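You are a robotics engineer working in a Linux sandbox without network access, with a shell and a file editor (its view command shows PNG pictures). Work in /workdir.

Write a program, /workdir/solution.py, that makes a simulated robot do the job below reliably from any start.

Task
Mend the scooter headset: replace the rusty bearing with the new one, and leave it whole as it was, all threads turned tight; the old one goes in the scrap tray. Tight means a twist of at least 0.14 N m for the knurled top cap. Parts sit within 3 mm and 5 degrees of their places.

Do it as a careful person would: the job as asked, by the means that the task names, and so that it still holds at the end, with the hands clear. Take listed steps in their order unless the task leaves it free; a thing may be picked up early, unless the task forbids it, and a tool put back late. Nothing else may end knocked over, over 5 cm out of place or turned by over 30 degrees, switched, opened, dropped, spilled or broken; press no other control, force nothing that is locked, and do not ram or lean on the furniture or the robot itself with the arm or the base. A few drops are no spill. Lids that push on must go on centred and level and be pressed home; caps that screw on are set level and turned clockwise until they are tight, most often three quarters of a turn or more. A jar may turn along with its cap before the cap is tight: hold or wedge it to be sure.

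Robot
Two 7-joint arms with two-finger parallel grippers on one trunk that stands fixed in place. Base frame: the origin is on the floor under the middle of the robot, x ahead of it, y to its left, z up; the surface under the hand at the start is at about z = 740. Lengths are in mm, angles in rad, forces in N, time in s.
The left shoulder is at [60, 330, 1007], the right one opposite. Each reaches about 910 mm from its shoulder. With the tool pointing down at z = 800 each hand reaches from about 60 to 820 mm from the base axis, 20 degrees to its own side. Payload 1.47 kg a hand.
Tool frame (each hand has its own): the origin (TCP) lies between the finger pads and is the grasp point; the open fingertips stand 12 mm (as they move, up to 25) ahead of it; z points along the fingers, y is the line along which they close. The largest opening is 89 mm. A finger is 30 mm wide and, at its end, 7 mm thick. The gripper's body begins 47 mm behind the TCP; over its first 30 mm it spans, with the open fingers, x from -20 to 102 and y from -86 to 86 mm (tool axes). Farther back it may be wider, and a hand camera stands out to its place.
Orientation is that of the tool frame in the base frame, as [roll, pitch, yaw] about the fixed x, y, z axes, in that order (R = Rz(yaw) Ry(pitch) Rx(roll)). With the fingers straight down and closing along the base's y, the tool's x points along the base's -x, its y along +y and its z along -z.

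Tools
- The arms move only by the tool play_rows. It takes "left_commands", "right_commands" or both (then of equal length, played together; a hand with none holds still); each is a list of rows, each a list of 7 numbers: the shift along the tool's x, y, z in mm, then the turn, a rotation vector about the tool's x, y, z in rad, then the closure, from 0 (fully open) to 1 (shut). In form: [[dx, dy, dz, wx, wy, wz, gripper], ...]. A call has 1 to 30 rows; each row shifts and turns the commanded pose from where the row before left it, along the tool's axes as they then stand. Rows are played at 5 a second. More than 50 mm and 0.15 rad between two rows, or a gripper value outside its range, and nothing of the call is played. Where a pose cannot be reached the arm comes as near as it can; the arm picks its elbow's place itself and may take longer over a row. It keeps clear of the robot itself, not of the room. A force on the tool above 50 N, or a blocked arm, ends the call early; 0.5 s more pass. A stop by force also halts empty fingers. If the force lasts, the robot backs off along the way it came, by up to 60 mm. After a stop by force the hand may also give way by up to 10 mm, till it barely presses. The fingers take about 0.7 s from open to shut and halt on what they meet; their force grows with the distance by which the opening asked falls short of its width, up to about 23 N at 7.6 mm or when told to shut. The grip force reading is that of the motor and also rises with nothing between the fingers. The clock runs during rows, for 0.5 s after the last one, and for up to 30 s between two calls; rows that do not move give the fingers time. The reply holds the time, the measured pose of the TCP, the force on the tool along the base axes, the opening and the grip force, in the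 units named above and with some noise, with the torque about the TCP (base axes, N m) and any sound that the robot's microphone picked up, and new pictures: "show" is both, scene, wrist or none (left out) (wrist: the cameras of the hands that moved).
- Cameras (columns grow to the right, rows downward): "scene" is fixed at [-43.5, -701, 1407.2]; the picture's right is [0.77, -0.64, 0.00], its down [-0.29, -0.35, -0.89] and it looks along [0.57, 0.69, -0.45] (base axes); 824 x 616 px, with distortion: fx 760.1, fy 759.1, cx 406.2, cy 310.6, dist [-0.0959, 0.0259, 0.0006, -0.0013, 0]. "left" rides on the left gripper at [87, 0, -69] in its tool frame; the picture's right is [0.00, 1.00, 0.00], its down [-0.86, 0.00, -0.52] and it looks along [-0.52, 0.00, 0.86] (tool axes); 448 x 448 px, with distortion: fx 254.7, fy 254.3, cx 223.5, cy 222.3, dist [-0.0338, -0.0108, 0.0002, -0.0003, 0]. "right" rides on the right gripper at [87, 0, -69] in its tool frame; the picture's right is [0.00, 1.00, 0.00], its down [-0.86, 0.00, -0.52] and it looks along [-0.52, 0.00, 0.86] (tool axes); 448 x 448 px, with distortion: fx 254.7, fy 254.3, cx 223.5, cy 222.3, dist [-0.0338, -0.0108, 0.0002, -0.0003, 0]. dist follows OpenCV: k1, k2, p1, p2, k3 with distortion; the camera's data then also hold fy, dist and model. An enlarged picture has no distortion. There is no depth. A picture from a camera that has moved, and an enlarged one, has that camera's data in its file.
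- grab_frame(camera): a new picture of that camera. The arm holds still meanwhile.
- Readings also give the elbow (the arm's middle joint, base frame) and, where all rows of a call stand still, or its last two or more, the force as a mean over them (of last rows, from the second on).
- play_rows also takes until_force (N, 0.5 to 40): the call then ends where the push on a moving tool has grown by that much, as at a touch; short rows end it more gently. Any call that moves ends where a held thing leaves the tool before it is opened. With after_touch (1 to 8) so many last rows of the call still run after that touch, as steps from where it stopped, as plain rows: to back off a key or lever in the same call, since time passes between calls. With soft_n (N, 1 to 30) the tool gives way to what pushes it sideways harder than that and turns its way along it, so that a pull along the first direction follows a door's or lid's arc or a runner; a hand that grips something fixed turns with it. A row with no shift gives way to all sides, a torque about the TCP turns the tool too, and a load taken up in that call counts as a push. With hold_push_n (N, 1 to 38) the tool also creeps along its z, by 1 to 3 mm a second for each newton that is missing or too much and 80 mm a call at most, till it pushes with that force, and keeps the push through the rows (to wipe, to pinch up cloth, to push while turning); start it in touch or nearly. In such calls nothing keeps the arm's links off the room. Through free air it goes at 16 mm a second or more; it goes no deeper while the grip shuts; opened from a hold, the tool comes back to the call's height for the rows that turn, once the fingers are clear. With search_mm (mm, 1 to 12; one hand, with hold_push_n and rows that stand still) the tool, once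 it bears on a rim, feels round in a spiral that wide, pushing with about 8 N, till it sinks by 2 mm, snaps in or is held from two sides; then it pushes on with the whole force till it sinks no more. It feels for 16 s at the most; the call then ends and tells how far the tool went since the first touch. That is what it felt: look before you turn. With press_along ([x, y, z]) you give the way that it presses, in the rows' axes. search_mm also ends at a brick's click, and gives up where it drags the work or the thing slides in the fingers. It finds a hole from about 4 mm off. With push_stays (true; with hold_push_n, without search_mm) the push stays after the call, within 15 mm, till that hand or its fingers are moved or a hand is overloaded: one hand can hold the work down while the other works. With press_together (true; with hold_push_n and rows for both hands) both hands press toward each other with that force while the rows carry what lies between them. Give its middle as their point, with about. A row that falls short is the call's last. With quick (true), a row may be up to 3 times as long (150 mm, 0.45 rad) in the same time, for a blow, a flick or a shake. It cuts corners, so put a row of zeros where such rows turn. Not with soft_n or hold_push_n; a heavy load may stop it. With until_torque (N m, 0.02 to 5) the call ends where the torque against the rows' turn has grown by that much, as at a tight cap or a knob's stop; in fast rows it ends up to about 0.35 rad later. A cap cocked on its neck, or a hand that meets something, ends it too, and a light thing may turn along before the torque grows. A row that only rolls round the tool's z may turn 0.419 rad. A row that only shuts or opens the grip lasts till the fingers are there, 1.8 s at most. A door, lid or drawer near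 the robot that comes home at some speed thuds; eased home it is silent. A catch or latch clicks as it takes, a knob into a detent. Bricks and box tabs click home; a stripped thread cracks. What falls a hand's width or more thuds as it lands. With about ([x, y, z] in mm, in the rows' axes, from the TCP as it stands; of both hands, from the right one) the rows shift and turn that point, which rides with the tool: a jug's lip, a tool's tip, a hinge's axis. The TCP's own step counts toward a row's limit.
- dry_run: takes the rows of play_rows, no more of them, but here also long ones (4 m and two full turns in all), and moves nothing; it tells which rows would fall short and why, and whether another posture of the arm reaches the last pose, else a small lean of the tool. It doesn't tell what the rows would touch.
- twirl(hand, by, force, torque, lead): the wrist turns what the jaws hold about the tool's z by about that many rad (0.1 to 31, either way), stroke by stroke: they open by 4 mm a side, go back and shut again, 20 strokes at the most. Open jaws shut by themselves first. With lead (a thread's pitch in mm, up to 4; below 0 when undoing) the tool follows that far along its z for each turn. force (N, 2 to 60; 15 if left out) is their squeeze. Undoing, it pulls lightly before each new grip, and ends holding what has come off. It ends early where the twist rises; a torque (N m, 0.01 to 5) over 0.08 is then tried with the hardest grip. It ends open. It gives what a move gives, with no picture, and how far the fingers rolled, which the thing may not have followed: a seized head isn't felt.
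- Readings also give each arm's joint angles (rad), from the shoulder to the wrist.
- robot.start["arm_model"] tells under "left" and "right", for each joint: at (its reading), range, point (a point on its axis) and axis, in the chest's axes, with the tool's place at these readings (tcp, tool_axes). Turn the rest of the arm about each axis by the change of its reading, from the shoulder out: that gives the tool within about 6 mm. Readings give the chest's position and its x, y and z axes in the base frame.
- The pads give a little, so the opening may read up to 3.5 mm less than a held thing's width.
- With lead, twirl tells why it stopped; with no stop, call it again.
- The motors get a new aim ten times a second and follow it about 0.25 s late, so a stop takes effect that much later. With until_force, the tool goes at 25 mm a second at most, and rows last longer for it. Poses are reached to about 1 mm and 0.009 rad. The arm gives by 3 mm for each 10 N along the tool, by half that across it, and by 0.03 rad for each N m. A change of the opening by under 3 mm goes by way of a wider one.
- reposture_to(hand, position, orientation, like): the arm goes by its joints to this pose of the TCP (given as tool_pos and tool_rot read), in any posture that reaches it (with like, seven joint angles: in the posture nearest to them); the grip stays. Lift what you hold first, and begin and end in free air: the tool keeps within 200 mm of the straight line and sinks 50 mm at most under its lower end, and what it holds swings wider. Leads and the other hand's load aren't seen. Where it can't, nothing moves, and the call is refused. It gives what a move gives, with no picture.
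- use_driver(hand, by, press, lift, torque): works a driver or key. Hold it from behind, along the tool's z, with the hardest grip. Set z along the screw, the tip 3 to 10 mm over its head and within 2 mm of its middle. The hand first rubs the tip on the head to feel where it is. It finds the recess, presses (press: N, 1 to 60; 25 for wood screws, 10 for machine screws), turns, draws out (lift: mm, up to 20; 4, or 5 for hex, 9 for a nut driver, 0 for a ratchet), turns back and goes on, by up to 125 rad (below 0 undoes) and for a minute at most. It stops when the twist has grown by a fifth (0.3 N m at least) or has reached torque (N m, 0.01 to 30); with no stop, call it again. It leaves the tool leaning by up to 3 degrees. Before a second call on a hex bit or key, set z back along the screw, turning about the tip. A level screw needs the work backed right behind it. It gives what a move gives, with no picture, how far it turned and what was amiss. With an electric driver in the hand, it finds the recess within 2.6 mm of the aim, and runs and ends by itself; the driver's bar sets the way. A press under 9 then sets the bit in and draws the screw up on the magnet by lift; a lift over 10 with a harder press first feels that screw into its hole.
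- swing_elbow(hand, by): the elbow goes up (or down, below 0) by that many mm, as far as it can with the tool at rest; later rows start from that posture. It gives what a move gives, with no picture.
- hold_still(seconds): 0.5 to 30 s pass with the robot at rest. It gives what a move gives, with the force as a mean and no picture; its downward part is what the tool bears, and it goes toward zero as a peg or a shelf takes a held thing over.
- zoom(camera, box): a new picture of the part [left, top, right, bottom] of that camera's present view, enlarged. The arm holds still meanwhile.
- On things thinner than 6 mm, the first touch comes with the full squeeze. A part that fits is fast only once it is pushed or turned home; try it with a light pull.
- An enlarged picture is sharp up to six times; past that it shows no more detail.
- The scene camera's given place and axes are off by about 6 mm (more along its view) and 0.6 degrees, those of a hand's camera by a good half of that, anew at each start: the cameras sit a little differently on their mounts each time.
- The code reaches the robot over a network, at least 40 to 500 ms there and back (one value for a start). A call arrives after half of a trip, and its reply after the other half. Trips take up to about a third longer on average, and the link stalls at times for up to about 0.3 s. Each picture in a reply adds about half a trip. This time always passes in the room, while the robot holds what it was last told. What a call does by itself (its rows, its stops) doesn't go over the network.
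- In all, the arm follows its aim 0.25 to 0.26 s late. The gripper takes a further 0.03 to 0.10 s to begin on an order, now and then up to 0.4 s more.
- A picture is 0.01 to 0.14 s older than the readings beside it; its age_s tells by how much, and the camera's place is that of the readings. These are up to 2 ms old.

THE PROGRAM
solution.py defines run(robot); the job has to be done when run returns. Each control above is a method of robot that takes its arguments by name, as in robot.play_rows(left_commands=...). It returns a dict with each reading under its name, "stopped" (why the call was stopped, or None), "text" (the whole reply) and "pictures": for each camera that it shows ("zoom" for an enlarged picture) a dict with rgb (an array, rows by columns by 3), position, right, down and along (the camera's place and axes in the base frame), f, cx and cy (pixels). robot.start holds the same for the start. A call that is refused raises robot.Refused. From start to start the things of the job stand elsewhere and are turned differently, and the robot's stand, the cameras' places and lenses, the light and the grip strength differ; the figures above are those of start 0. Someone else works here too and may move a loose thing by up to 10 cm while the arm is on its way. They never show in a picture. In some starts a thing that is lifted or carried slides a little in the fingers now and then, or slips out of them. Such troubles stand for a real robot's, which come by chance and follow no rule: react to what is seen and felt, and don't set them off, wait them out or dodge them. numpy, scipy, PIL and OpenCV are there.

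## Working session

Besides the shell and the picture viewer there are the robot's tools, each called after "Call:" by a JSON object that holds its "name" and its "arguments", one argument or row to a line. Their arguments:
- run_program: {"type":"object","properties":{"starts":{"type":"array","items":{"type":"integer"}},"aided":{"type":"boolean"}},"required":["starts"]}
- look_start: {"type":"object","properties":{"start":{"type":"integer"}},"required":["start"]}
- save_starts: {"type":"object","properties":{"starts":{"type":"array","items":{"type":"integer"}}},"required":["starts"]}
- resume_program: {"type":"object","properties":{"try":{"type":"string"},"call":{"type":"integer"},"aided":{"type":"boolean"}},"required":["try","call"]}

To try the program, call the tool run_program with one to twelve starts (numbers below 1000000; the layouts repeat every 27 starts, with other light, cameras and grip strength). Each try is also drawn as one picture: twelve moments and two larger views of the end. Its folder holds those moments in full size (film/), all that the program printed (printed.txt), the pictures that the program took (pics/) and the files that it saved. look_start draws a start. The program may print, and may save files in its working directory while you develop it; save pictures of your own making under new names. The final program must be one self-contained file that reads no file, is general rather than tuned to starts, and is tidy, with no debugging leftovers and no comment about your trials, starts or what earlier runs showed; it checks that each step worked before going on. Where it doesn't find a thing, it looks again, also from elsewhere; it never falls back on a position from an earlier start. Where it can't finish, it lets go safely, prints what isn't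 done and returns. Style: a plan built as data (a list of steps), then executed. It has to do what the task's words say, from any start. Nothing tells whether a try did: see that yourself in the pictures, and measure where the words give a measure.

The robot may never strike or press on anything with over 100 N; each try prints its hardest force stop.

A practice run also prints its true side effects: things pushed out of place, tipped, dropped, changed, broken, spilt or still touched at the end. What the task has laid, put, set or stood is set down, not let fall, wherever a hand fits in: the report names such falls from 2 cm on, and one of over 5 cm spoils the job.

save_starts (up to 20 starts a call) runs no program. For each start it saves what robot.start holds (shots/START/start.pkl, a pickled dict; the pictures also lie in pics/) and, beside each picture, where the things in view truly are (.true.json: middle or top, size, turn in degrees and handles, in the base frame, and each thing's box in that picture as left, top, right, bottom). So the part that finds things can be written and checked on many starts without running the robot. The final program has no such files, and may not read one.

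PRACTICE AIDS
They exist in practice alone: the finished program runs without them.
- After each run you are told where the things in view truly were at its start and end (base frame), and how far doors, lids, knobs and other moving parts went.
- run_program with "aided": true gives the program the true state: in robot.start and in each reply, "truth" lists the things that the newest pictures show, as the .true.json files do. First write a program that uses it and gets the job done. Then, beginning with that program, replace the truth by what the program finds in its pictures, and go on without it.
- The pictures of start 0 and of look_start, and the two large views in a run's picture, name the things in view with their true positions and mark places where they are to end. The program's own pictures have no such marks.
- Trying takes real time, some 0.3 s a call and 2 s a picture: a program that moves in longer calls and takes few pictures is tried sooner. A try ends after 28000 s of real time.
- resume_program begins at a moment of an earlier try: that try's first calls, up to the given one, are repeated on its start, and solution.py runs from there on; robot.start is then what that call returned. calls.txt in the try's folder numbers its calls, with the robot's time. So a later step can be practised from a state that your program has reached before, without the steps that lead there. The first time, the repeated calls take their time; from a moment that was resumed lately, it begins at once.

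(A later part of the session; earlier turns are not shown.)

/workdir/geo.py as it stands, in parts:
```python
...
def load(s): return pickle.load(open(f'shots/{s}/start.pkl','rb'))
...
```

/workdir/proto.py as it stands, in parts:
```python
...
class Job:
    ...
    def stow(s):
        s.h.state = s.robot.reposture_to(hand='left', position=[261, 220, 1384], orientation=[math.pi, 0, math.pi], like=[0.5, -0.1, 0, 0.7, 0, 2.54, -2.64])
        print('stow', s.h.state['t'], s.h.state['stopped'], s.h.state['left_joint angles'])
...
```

View /workdir/view/a.png

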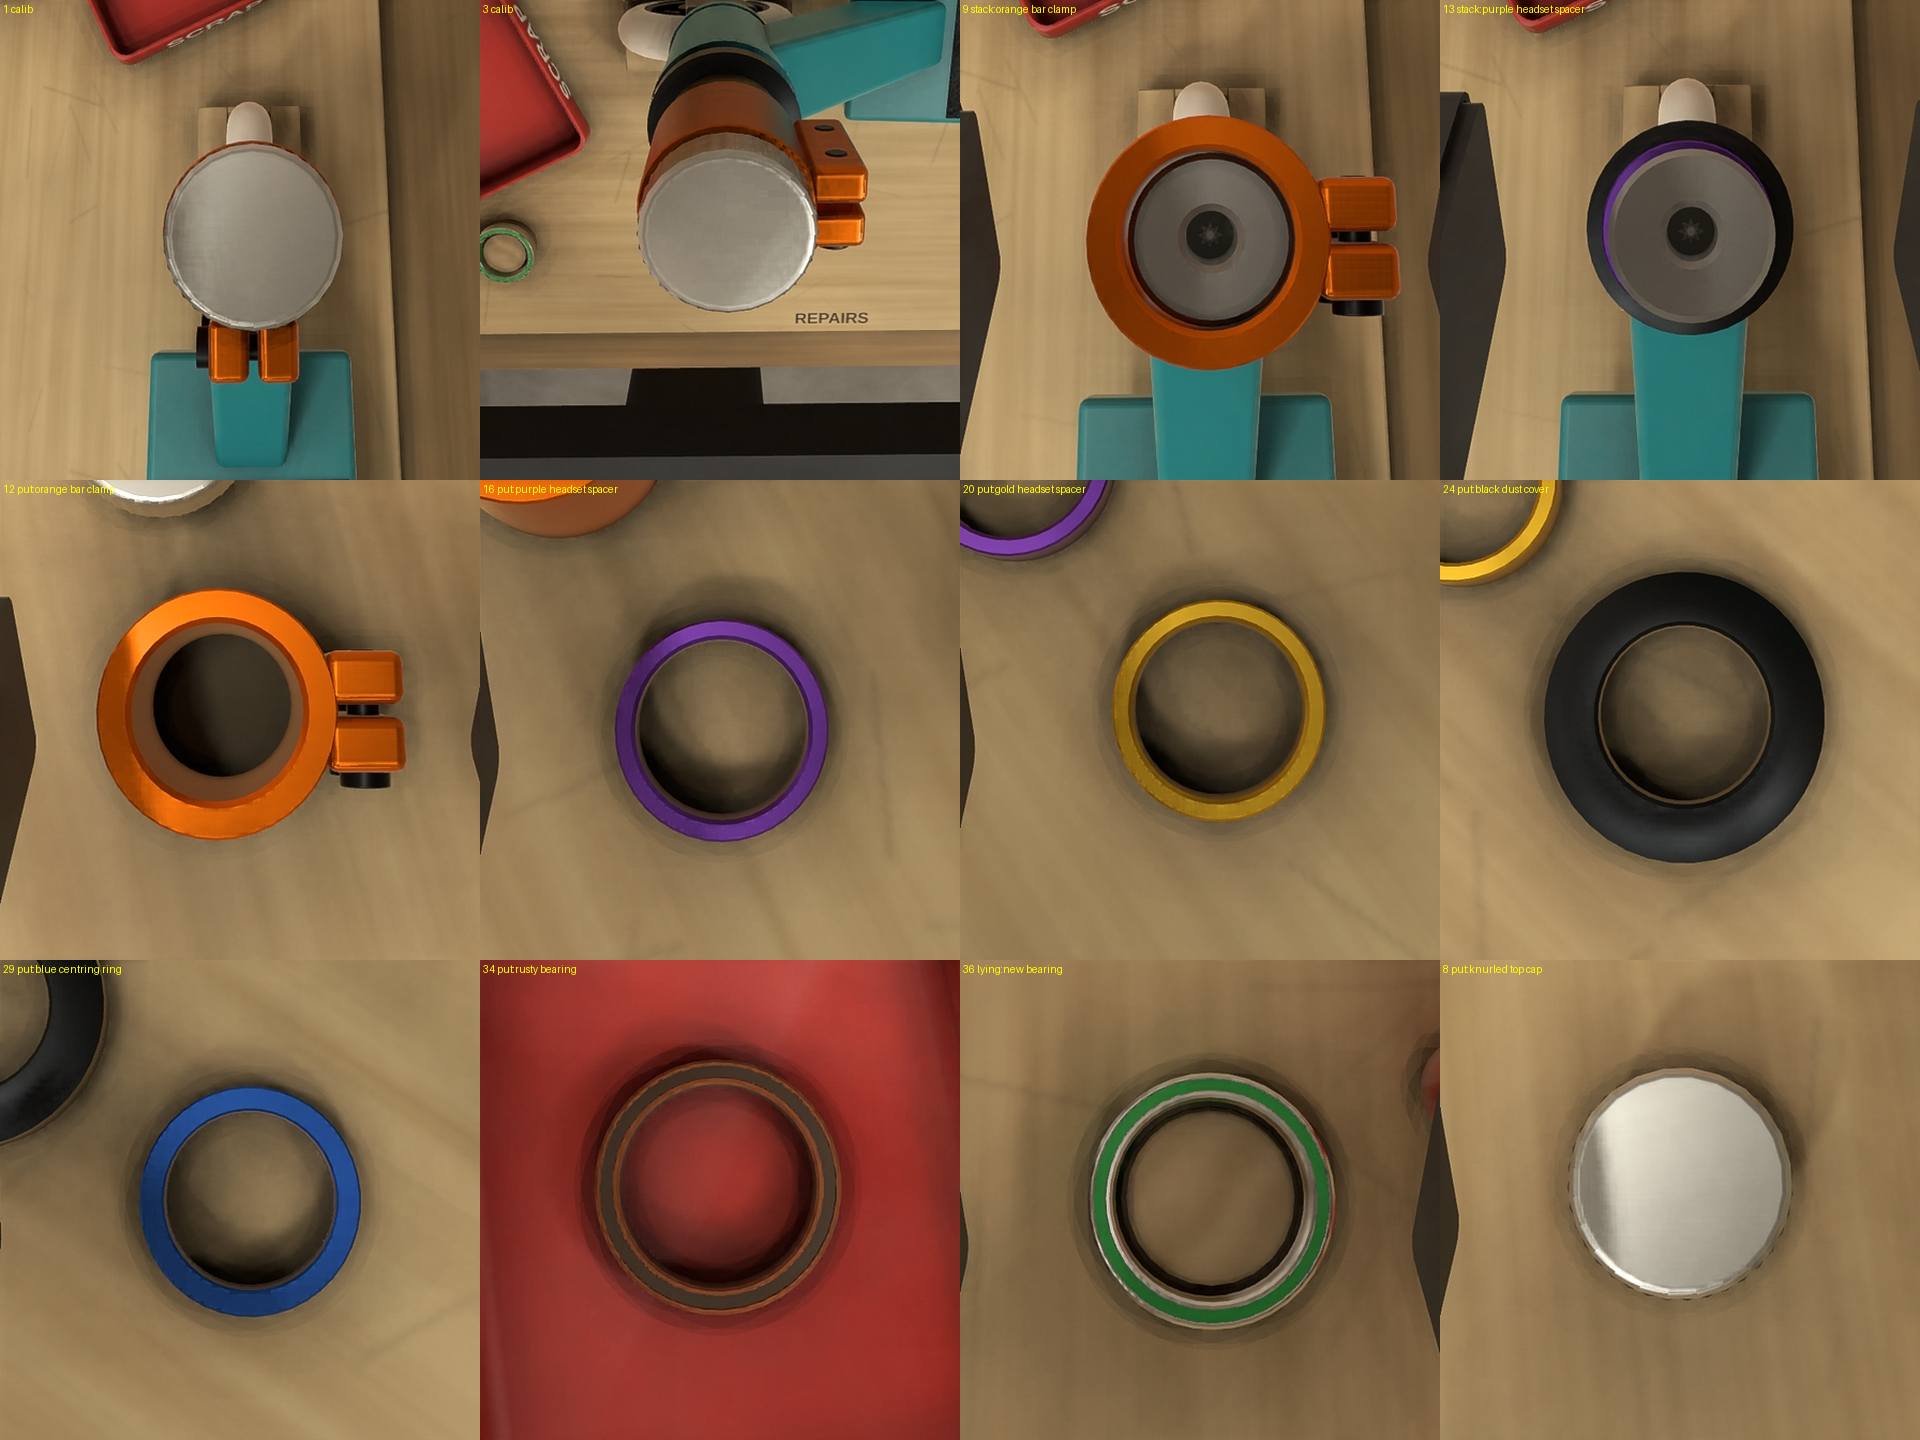

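```bash
cd /workdir; cat > vis.py <<'E'
import math, pickle
import numpy as np, cv2
from scipy.optimize import least_squares
from scipy.spatial.transform import Rotation
UP = np.array([0.0, 0.0, 1.0])
def unit(h):
    h=np.radians(h); return np.stack([np.cos(h), np.sin(h), 0*h], -1)
AROUND = unit(np.arange(0, 360, 5.0))
class View:
    def __init__(self, picture, mount=np.zeros(6)):
        self.rgb = np.asarray(picture['rgb'], np.float32) / 255
        self.focal = np.array([picture['f'], picture.get('fy', picture['f'])])
        self.middle = np.array([picture['cx'], picture['cy']])
        self.dist = np.array(picture.get('dist', np.zeros(5)), float)
        self.given_axes = np.array([picture['right'], picture['down'], picture['along']], float).T
        self.given_position = np.array(picture['position'], float)
        self.position = self.given_position + self.given_axes @ mount[:3]
        self.axes = self.given_axes @ Rotation.from_rotvec(mount[3:]).as_matrix()
    def pixels(self, points):
        local = (points - self.position) @ self.axes
        x, y = np.moveaxis(np.clip(local[..., :2] / np.maximum(local[..., 2:], 1), -1.3, 1.3), -1, 0)
        k1, k2, p1, p2, _ = self.dist
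        r2 = x * x + y * y
        gain = 1 + k1 * r2 + k2 * r2 * r2
        bent = np.stack([x * gain + 2 * p1 * x * y + p2 * (r2 + 2 * x * x), y * gain + 2 * p2 * x * y + p1 * (r2 + 2 * y * y)], -1)
        return bent * self.focal + self.middle
    def sample(self, points, image=None):
        uv = self.pixels(points).astype(np.float32)
        flat = uv.reshape(-1, uv.shape[-2], 2)
        out = cv2.remap(self.rgb if image is None else image, flat, None, cv2.INTER_LINEAR)
        return out.reshape(uv.shape[:-1] + out.shape[2:])
    def edges(self, centres, radii, half):
        "colour step across circles: shape centres x radii x directions"
        ring = lambda r: self.sample(centres[..., None, :] + r[..., None, None] * AROUND)
        return np.linalg.norm(np.sqrt(ring(radii + half)) - np.sqrt(ring(radii - half)), axis=-1)

def fit_circles(view, guess, circles, span=5, depth=4):
    "centre of a level part whose edges are the circles (radius, height); and share of the rim seen"
    steps = np.arange(-span, span + 0.01, 0.5)
    rises = np.arange(-depth, depth + 0.01, 2.0)
    sight = (guess - view.position) / (guess - view.position)[2]
    grid = np.stack(np.meshgrid(steps, steps, [0.0]), -1).reshape(-1, 3)
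    grid = (guess + grid[:, None] + rises[:, None] * sight).reshape(-1, 3)
    score = sum(np.minimum(view.edges(grid + h * UP, np.array(r), 0.4), 0.15).mean(-1) for r, h in circles)
    centre = grid[np.argmax(score)]
    for reach in (0.7, 0.5):
        offsets = np.arange(-reach, reach + 0.01, 0.05)
        points, model, weights = [], [], []
        for r, h in circles:
            profile = view.edges(centre + h * UP, r + offsets, 0.3)
            peak = profile.max(0); k = profile.argmax(0)
            bump = np.maximum(profile - 0.7 * peak, 0) + 1e-9
            found = r + offsets @ bump / bump.sum(0)
            points.append(centre + h * UP + found[:, None] * AROUND)
            model.append(np.tile([r, h], (len(AROUND), 1)))
            weights.append(np.clip(peak / 0.1, 0, 1) * (k > 0) * (k < len(offsets) - 1))
        points, model, weights = (np.concatenate(a) for a in (points, model, weights))
        rays = points - view.position
        def misses(c):
            hit = view.position + rays * ((c[2] + model[:, 1] - view.position[2]) / rays[:, 2])[:, None]
            return np.linalg.norm(hit[:, :2] - c[:2], axis=1) - model[:, 0]
        centre = least_squares(lambda c: np.r_[weights * misses(c), 0.3 * (c[2] - guess[2]) / (depth + 0.05)], centre, loss='soft_l1', f_scale=0.08).x
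    return centre, float(np.mean((weights > 0.4) & (np.abs(misses(centre)) < 0.25)))

def calibrate(sightings):
    "sightings: (view, measured centre, index of the target point)"
    n = max(s[2] for s in sightings) + 1
    local = [(c - v.position) @ v.axes for v, c, _ in sightings]
    def misses(x):
        out = [x[:3] / 3, x[3:6] / 0.006]
        turn = Rotation.from_rotvec(x[3:6]).as_matrix()
        for (v, _, k), c in zip(sightings, local):
            miss = turn.T @ ((x[6+3*k:9+3*k] - v.given_position) @ v.given_axes - x[:3]) - c
            way = c / np.linalg.norm(c)
            out.append((miss - 0.85 * way * (miss @ way)) / 0.15)
        return np.concatenate(out)
    x0 = np.r_[np.zeros(6), np.concatenate([next(c for _, c, k in sightings if k == i) for i in range(n)])]
    r = least_squares(misses, x0, x_scale='jac')
    return r.x[:6], r.x[6:].reshape(-1, 3), np.abs(r.fun[6:]).max() * 0.15
RUNS=['011_start3']+['013_start%d'%s for s in (1,5,9,11,15,18,20,25)]
def shots(r): return pickle.load(open(f'runs/{r}/shots.pkl','rb'))
E
cat > t3.py <<'E'
from vis import *
np.set_printoptions(precision=2,suppress=True,linewidth=170)
CAPC=[(18,0),(19,-1)]
out={}
for r in RUNS:
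    S=shots(r); si=[]
    for s in S[1:5]:
        v=View(s['pic']); c,q=fit_circles(v,s['aim'],CAPC,span=7,depth=6); si.append((v,c,0))
    m,P,e=calibrate(si); si=[]; qs=[]
    for s in S[1:5]:
        v=View(s['pic'],m); c,q=fit_circles(v,P[0],CAPC,span=1,depth=2); si.append((v,c,0)); qs.append(q)
    m,P,e=calibrate(si); out[r]=m
    H=[]
    for s in S:
        if s['tag'].startswith(('stack','fitted')):
            v=View(s['pic'],m); c,q=fit_circles(v,P[0]-15*UP,[(4,-1.5)],span=3,depth=0); H.append(np.r_[c-P[0],q])
    print(r,m[:3],np.degrees(m[3:]),P[0],'e %.2f'%e,np.array(qs),'hole',np.mean(H,0),np.std(H,0))
pickle.dump(out,open('mounts.pkl','wb'))
E
time python3 t3.py
```

```text
011_start3 [-1.13 -0.1  -3.65] [ 0.05 -0.02 -0.08] [ 621.26  -32.48 1071.56] e 0.19 [0.55 0.65 0.69 0.51] hole [ -0.2    0.27 -15.     0.7 ] [0.2  0.1  0.   0.13]
013_start1 [-1.47  0.01  1.22] [ 0.17 -0.06  0.06] [ 519.86  -33.47 1071.28] e 0.33 [0.54 0.65 0.68 0.55] hole [ -0.33   0.3  -15.     0.95] [0.35 0.14 0.   0.07]
013_start5 [4.24 1.26 4.59] [-0.01 -0.06  0.25] [ 470.02   16.6  1071.49] e 0.37 [0.49 0.5  0.49 0.58] hole [ -0.39   0.16 -15.     0.93] [0.26 0.19 0.   0.07]
013_start9 [-1.63  0.15  3.51] [ 0.17 -0.38  0.51] [ 471.51   15.35 1072.07] e 0.44 [0.56 0.47 0.54 0.59] hole [ -0.61   0.1  -15.     0.72] [0.34 0.12 0.   0.07]
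013_start11 [ 1.74 -0.37  4.91] [ 0.23  0.22 -0.23] [ 572.41   66.93 1071.71] e 0.43 [0.58 0.57 0.58 0.6 ] hole [ -0.25   0.3  -15.     0.85] [0.33 0.08 0.   0.05]
013_start15 [ 0.69 -0.71 -5.44] [ 0.05 -0.11  0.16] [ 621.69  -33.46 1071.95] e 0.24 [0.49 0.71 0.66 0.49] hole [ -0.26   0.22 -15.     0.93] [0.19 0.1  0.   0.06]
013_start18 [-3.86  1.98  3.39] [ 0.05  0.03 -0.26] [ 571.38   67.34 1071.66] e 0.21 [0.63 0.62 0.68 0.66] hole [ -0.42   0.24 -15.     0.99] [0.32 0.09 0.   0.03]
013_start20 [-3.31  2.84  1.93] [ 0.01  0.04 -0.28] [ 621.37  -32.49 1071.46] e 0.18 [0.63 0.66 0.62 0.56] hole [ -0.21   0.18 -15.     0.98] [0.22 0.11 0.   0.05]
013_start25 [0.78 1.05 3.6 ] [ 0.18  0.17 -0.21] [ 471.19   15.   1072.62] e 0.36 [0.58 0.52 0.62 0.61] hole [  0.28  -0.41 -15.     0.42] [0.3  0.35 0.   0.14]
real	0m5.646s
user	0m4.649s
sys	0m0.888s
```

```bash
cd /workdir; cat > t4.py <<'E'
from vis import *
from PIL import Image, ImageDraw
M=pickle.load(open('mounts.pkl','rb'))
OUT={'knurled':(18,778),'orange':(20,792),'purple':(17.7,761.7),'gold':(17.7,761.7),'black':(24,757),'blue':(18.6,761),'rusty':(20.7,765),'new':(19.5,771)}
items=[]
for r in ('013_start18',):
  for s in shots(r):
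    t=s['tag']
    if t.startswith('put:') or t.startswith('lying:new') or t in('stack:orange bar clamp','stack:purple headset spacer'):
        n=t.split(':')[1].split()[0]; v=View(s['pic'],M[r]); g=np.array(s['aim'],float)
        if t.startswith('stack'): c,q=fit_circles(v,g,[(4,0)],span=3,depth=0); n='stack'
        else:
            g[2]=OUT[n][1]; c,q=fit_circles(v,g,[(OUT[n][0],0)],span=3,depth=0)
        rr=np.arange(0,27,0.05); A=unit(np.arange(0,360,2.0))
        im=v.sample(c+rr[:,None,None]*A)  # r x angle
        e=v.edges(c,rr,0.12); p=np.median(e,1)
        pk=[(round(rr[i],2),round(float(p[i]),2)) for i in range(3,len(rr)-3) if p[i]==p[i-3:i+4].max() and p[i]>0.025]
        print(t,np.round(c,1),round(q,2),[(float(a),b) for a,b in pk])
        I=Image.fromarray((im.transpose(1,0,2)*255).astype(np.uint8)).resize((1080,130)); d=ImageDraw.Draw(I)
        for k in range(27): d.text((k*40,0),str(k),fill=(0,255,255)); d.line((k*40,10,k*40,16),fill=(0,255,255))
        items.append(I)
W=Image.new('RGB',(1080,132*len(items)))
for i,I in enumerate(items): W.paste(I,(0,132*i))
W.save('view/a.png')
E
python3 t4.py
```

```text
put:knurled top cap [ 421.2 -123.8  778. ] 0.62 [(17.35, 0.03), (17.95, 0.07), (18.35, 0.04), (18.65, 0.03)]
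stack:orange bar clamp [ 570.8   67.6 1057. ] 0.92 [(0.75, 0.1), (1.35, 0.04), (3.85, 0.2), (5.0, 0.06), (12.85, 0.03), (13.6, 0.17), (14.3, 0.1), (14.55, 0.11), (15.05, 0.09), (20.05, 0.03), (20.9, 0.04)]
put:orange bar clamp [ 420.8 -182.3  792.8] 0.72 [(10.5, 0.03), (14.5, 0.15), (15.45, 0.26), (20.0, 0.17), (20.2, 0.18)]
stack:purple headset spacer [ 571.    67.7 1057. ] 1.0 [(0.8, 0.11), (1.35, 0.03), (1.8, 0.03), (3.85, 0.24), (4.95, 0.05), (13.6, 0.06), (14.55, 0.11)]
put:purple headset spacer [ 419.9 -239.5  761.7] 0.96 [(13.75, 0.04), (14.4, 0.12), (14.6, 0.13), (15.25, 0.1), (17.75, 0.23)]
put:gold headset spacer [ 423.4 -297.1  761.7] 0.44 [(11.4, 0.03), (11.95, 0.03), (12.2, 0.03), (14.4, 0.03), (14.75, 0.03), (14.95, 0.03), (16.45, 0.03), (17.7, 0.03)]
put:black dust cover [ 420.9 -356.4  758.9] 1.0 [(11.05, 0.03), (14.4, 0.1), (14.85, 0.38), (15.5, 0.14), (24.05, 0.36)]
put:blue centring ring [ 419.9 -410.3  761. ] 1.0 [(14.6, 0.18), (14.95, 0.15), (18.5, 0.22)]
put:rusty bearing [421.5  47.9 765. ] 0.83 [(15.9, 0.04), (16.55, 0.14), (17.15, 0.08), (17.75, 0.13), (19.95, 0.13), (20.4, 0.09), (20.8, 0.13)]
lying:new bearing [411.6 216.8 771.9] 0.86 [(13.15, 0.04), (13.9, 0.22), (14.7, 0.07), (15.5, 0.18), (15.8, 0.11), (16.45, 0.25), (17.05, 0.1), (17.6, 0.19), (19.65, 0.19), (20.65, 0.25)]
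```

View /workdir/view/a.png

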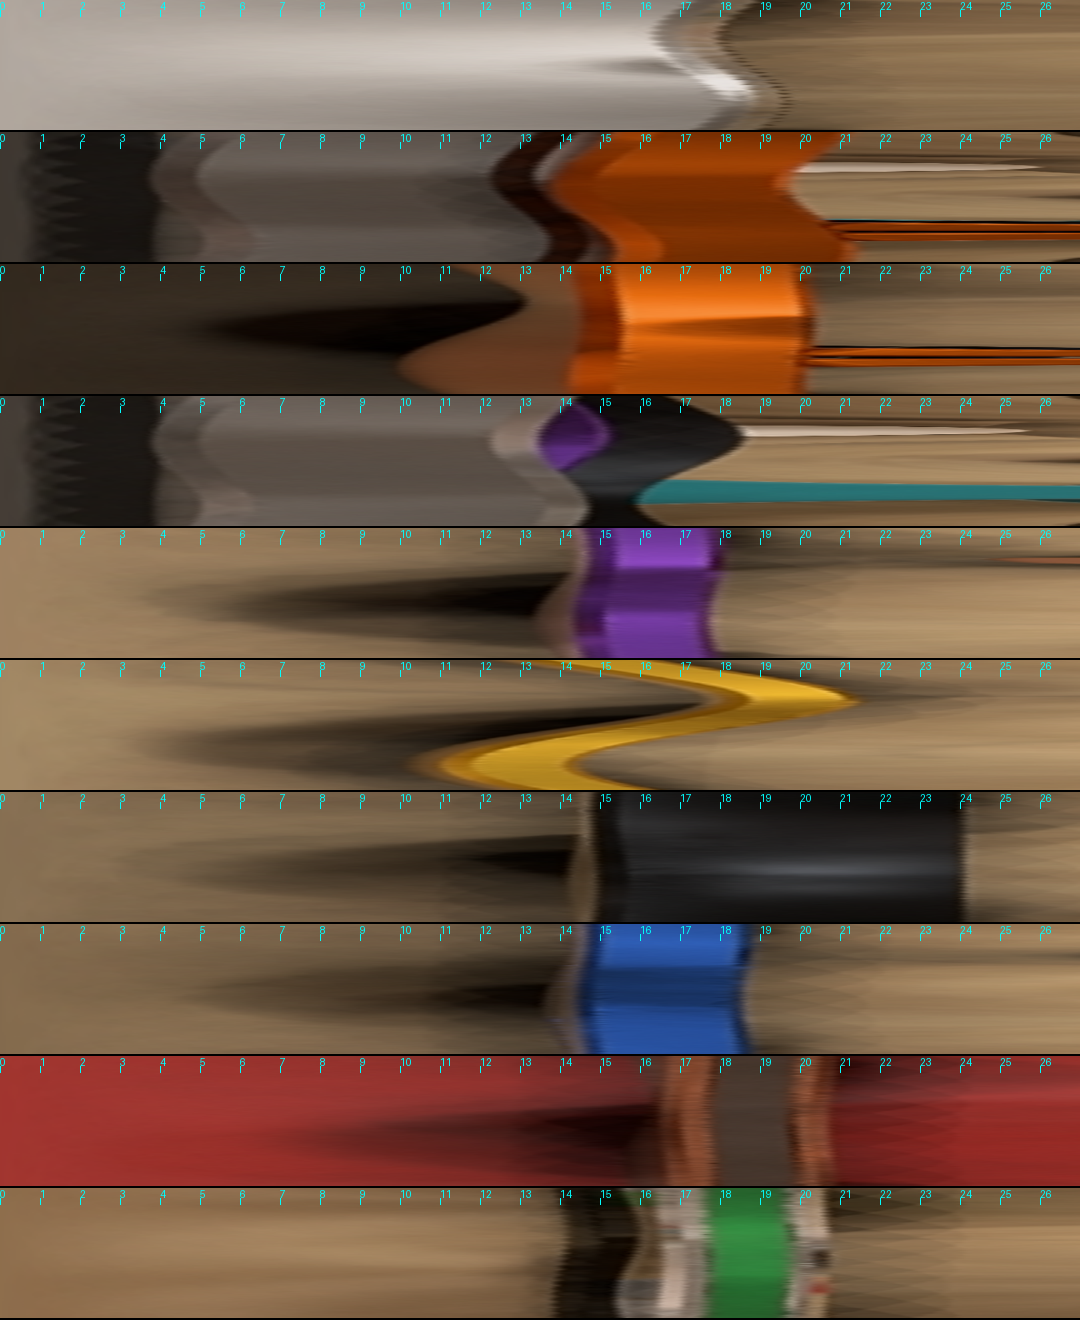

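```bash
cd /workdir; cat > t3.py <<'E'
from vis import *
import sys
np.set_printoptions(precision=2,suppress=True,linewidth=190)
ST=[(5.6,0),(12.9,0),(14.25,-1.3)]
RIM={'knurled':[(17.5,0),(19,-1.5)],'orange':[(20.05,0),(15.45,0),(14.5,-1)],'purple':[(17.75,0),(15.2,0),(14.5,-0.8)],'gold':[(17.75,0),(15.2,0),(14.5,-0.8)],'black':[(24,-4),(14.5,-1)],'blue':[(18.55,0),(14.7,0)],'rusty':[(20.75,0),(19.8,0),(17.7,0),(16.55,0)],'new':[(20.75,0),(19.8,0),(17.7,0),(16.55,0)]}
TOP={'knurled':778,'orange':792,'purple':761.7,'gold':761.7,'black':762.6,'blue':761,'rusty':765,'new':771}
if __name__=='__main__':
  CAPC=RIM['knurled']
  out={}
  for r in RUNS:
    S=shots(r); si=[]
    for s in S[1:5]:
        v=View(s['pic']); c,q=fit_circles(v,s['aim'],CAPC,span=7,depth=6); si.append((v,c,0))
    m,P,e=calibrate(si); si=[]; qs=[]
    for s in S[1:5]:
        v=View(s['pic'],m); c,q=fit_circles(v,P[0],CAPC,span=1,depth=2); si.append((v,c,0)); qs.append(q)
    m,P,e=calibrate(si); out[r]=m
    H=[]
    for s in S:
        if s['tag'].startswith(('stack','fitted')):
            v=View(s['pic'],m); c,q=fit_circles(v,P[0]-15*UP,ST,span=3,depth=2); H.append(np.r_[c-P[0],q])
    print(r,m[:3],np.degrees(m[3:]),P[0],'e %.2f'%e,np.array(qs),'steerer',np.mean(H,0),np.std(H,0))
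    D={}
    for s in S:
        if s['tag'].startswith(('put','lying')):
            n=s['tag'].split(':')[1].split()[0]; g=np.array(s['aim'],float); g[2]=TOP[n]
            v=View(s['pic'],m); c,q=fit_circles(v,g,RIM[n],span=7,depth=4); D.setdefault(n,[]).append((round(c[2]-TOP[n],1),round(q,2)))
    print('    ',{k:np.array(v).tolist() for k,v in D.items()})
  pickle.dump(out,open('mounts.pkl','wb'))
E
time python3 t3.py
```

```text
011_start3 [ 0.09 -1.   -4.23] [-0.11 -0.22  0.37] [ 621.66  -32.43 1071.69] e 0.20 [0.68 0.62 0.69 0.68] steerer [ -0.4    0.08 -13.84   0.68] [0.64 0.08 0.71 0.15]
     {'knurled': [[-3.1, 0.85], [-2.6, 0.85]], 'orange': [[2.1, 0.99], [2.1, 0.98]], 'purple': [[0.5, 0.79], [0.5, 0.81]], 'gold': [[1.2, 0.8], [1.1, 0.82]], 'black': [[1.6, 0.9], [1.7, 0.9]], 'blue': [[-0.1, 1.0], [0.2, 0.97]], 'rusty': [[0.3, 0.74]], 'new': [[0.4, 0.87]]}
013_start1 [-0.37 -0.86  0.63] [ 0.02 -0.25  0.43] [ 520.24  -33.53 1071.3 ] e 0.21 [0.67 0.64 0.72 0.67] steerer [ -0.27   0.15 -13.74   0.77] [0.41 0.12 0.29 0.07]
     {'knurled': [[-2.9, 0.84]], 'orange': [[2.2, 0.98], [2.1, 0.97]], 'purple': [[0.8, 0.78], [0.7, 0.82]], 'gold': [[1.5, 0.88], [1.2, 0.82]], 'black': [[2.0, 0.92], [1.9, 0.9]], 'blue': [[0.6, 0.99], [0.2, 0.98]], 'rusty': [[0.8, 0.81]], 'new': [[0.5, 0.85]]}
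013_start5 [4.   0.44 2.9 ] [0.06 0.12 0.02] [ 469.95   16.61 1070.78] e 0.23 [0.68 0.6  0.74 0.71] steerer [ -0.31   0.28 -13.8    0.79] [0.31 0.14 0.53 0.07]
     {'knurled': [[-1.4, 0.84]], 'orange': [[0.9, 0.98]], 'purple': [[-1.5, 0.74]], 'gold': [[0.2, 0.73]]}
013_start9 [-2.67 -0.95  2.01] [ 0.04 -0.04  0.07] [ 471.39   15.22 1071.72] e 0.25 [0.59 0.56 0.51 0.67] steerer [ -0.2    0.14 -14.78   0.76] [0.34 0.1  0.51 0.03]
     {'knurled': [[-1.4, 0.81]], 'orange': [[1.8, 0.98]], 'purple': [[0.6, 0.69]], 'gold': [[0.1, 0.73]], 'black': [[0.1, 0.92]]}
013_start11 [ 1.   -1.17  3.29] [ 0.17  0.48 -0.78] [ 572.44   66.87 1072.09] e 0.27 [0.74 0.49 0.66 0.68] steerer [ -0.07  -0.11 -15.39   0.76] [0.32 0.09 0.46 0.06]
     {'knurled': [[-4.1, 0.87], [-3.6, 0.81]], 'orange': [[0.8, 0.98], [1.0, 0.99]], 'purple': [[0.2, 0.74], [-0.4, 0.8]], 'gold': [[0.0, 0.81], [0.0, 0.86]], 'black': [[0.6, 0.92], [0.7, 0.93]], 'blue': [[-0.6, 1.0], [-0.5, 0.95]], 'rusty': [[-0.3, 0.76]], 'new': [[-0.6, 0.85]]}
013_start15 [ 1.73 -1.37 -5.68] [-0.05 -0.22  0.42] [ 622.09  -33.6  1071.92] e 0.16 [0.66 0.63 0.75 0.69] steerer [  0.01   0.25 -14.1    0.64] [0.6  0.35 0.7  0.15]
     {'knurled': [[-3.2, 0.76], [-2.9, 0.78]], 'orange': [[1.8, 0.99], [2.0, 1.0]], 'purple': [[0.6, 0.86], [0.6, 0.9]], 'gold': [[0.7, 0.83], [0.6, 0.88]], 'black': [[1.2, 0.91], [1.4, 1.0]], 'blue': [[0.1, 0.99], [0.1, 1.0]], 'rusty': [[0.4, 0.69]], 'new': [[-0.0, 0.89]]}
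013_start18 [-3.49  1.94  3.77] [ 0.08  0.13 -0.3 ] [ 572.06   67.2  1072.33] e 0.32 [0.6  0.49 0.65 0.62] steerer [ -0.18   0.15 -15.57   0.82] [0.37 0.07 0.31 0.05]
     {'knurled': [[-3.5, 0.88], [-3.1, 0.83]], 'orange': [[1.0, 0.98], [1.2, 0.98]], 'purple': [[-0.5, 0.65], [-0.2, 0.76]], 'gold': [[0.5, 0.78], [0.3, 0.76]], 'black': [[0.7, 0.92], [0.8, 0.91]], 'blue': [[-0.6, 0.98], [-0.3, 0.9]], 'rusty': [[-0.2, 0.83]], 'new': [[-0.5, 0.87]]}
013_start20 [-2.25  1.9   1.32] [-0.15 -0.13  0.18] [ 621.81  -32.41 1071.48] e 0.27 [0.74 0.67 0.71 0.63] steerer [ -0.11   0.06 -13.97   0.74] [0.19 0.11 0.31 0.05]
     {'knurled': [[-3.1, 0.83], [-2.7, 0.89]], 'orange': [[1.8, 0.97], [1.8, 0.99]], 'purple': [[0.6, 0.7], [0.4, 0.84]], 'gold': [[0.6, 0.81], [0.6, 0.79]], 'black': [[1.1, 0.92], [1.2, 0.92]], 'blue': [[-0.1, 0.99], [-0.1, 0.99]], 'rusty': [[0.5, 0.94]], 'new': [[-0.1, 0.82]]}
013_start25 [0.94 0.08 3.2 ] [ 0.02  0.16 -0.3 ] [ 471.38   15.04 1072.39] e 0.22 [0.62 0.56 0.63 0.67] steerer [  0.06  -0.09 -14.46   0.79] [0.12 0.13 0.46 0.05]
     {'knurled': [[-2.4, 0.82]], 'orange': [[1.7, 0.97]]}
real	0m15.432s
user	0m14.669s
sys	0m1.676s
```

```bash
cd /workdir; cat > t5.py <<'E'
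from vis import *
from t3 import *
from PIL import Image
SS={r:shots(r)[1:5] for r in RUNS}
for CAPC in ([(17.15,0),(18.6,-1.5)],[(17.2,0)],[(17.2,0),(18.7,-1.0)],[(17.2,0),(18.8,-2)],[(17.2,0),(18.2,-1),(19,-2)],[(17.2,0),(18.0,-0.5),(18.8,-1.5)]):
  Z=[];E=[];Q=[]
  for r in RUNS:
    S=SS[r]; si=[]
    for s in S:
        v=View(s['pic']); c,q=fit_circles(v,s['aim'],CAPC,span=7,depth=6); si.append((v,c,0))
    m,P,e=calibrate(si); si=[]; qs=[]
    for s in S:
        v=View(s['pic'],m); c,q=fit_circles(v,P[0],CAPC,span=1,depth=2); si.append((v,c,0)); qs.append(q)
    m,P,e=calibrate(si); Z.append(P[0][2]-1072);E.append(e);Q.append(qs)
  print(CAPC,np.array(Z),np.array(E),np.mean(Q,0))
M=pickle.load(open('mounts.pkl','rb'))
ims=[]
for r in ('013_start1','013_start15','013_start25'):
  for s in SS[r]:
    v=View(s['pic'],M[r]); c,q=fit_circles(v,s['aim'],[(17.2,0)],span=4,depth=0)
    g=np.arange(-24,24,0.1); X,Y=np.meshgrid(g,-g); ims.append((v.sample(c+np.stack([X,Y,0*X],-1))*255).astype(np.uint8))
Image.fromarray(np.vstack([np.hstack(ims[i:i+4]) for i in (0,4,8)])).save('view/a.png')
E
time python3 t5.py
```

```text
[(17.15, 0), (18.6, -1.5)] [0.69 0.34 0.04 0.87 0.04 0.96 1.47 0.48 1.03] [0.16 0.26 0.1  0.35 0.15 0.27 0.33 0.25 0.18] [0.7  0.59 0.65 0.68]
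[(17.2, 0)] [2.43 0.98 0.57 1.15 0.76 2.55 1.67 0.56 1.44] [0.2  0.55 0.6  0.63 0.52 0.19 0.53 0.36 0.53] [0.71 0.67 0.8  0.83]
[(17.2, 0), (18.7, -1.0)] [ 0.07 -0.39 -0.65  0.18 -0.49  0.27  0.95 -0.08  0.57] [0.2  0.27 0.22 0.35 0.21 0.19 0.36 0.35 0.22] [0.7  0.55 0.68 0.66]
[(17.2, 0), (18.8, -2)] [ 0.64  0.27 -0.4   0.66 -0.1   0.69  1.41  0.36  0.9 ] [0.19 0.21 0.19 0.27 0.14 0.15 0.37 0.25 0.18] [0.69 0.56 0.64 0.62]
[(17.2, 0), (18.2, -1), (19, -2)] [ 0.58  0.02 -0.17  0.11 -0.05  0.77  0.62  0.46  0.63] [0.23 0.15 0.4  0.38 0.35 0.29 0.28 0.25 0.28] [0.53 0.54 0.53 0.48]
[(17.2, 0), (18.0, -0.5), (18.8, -1.5)] [ 0.63  0.24 -0.15  0.52  0.08  0.5   0.62  0.83  0.56] [0.31 0.35 0.44 0.23 0.23 0.4  0.21 0.33 0.21] [0.49 0.5  0.56 0.59]
real	0m29.244s
user	0m24.506s
sys	0m6.429s
```

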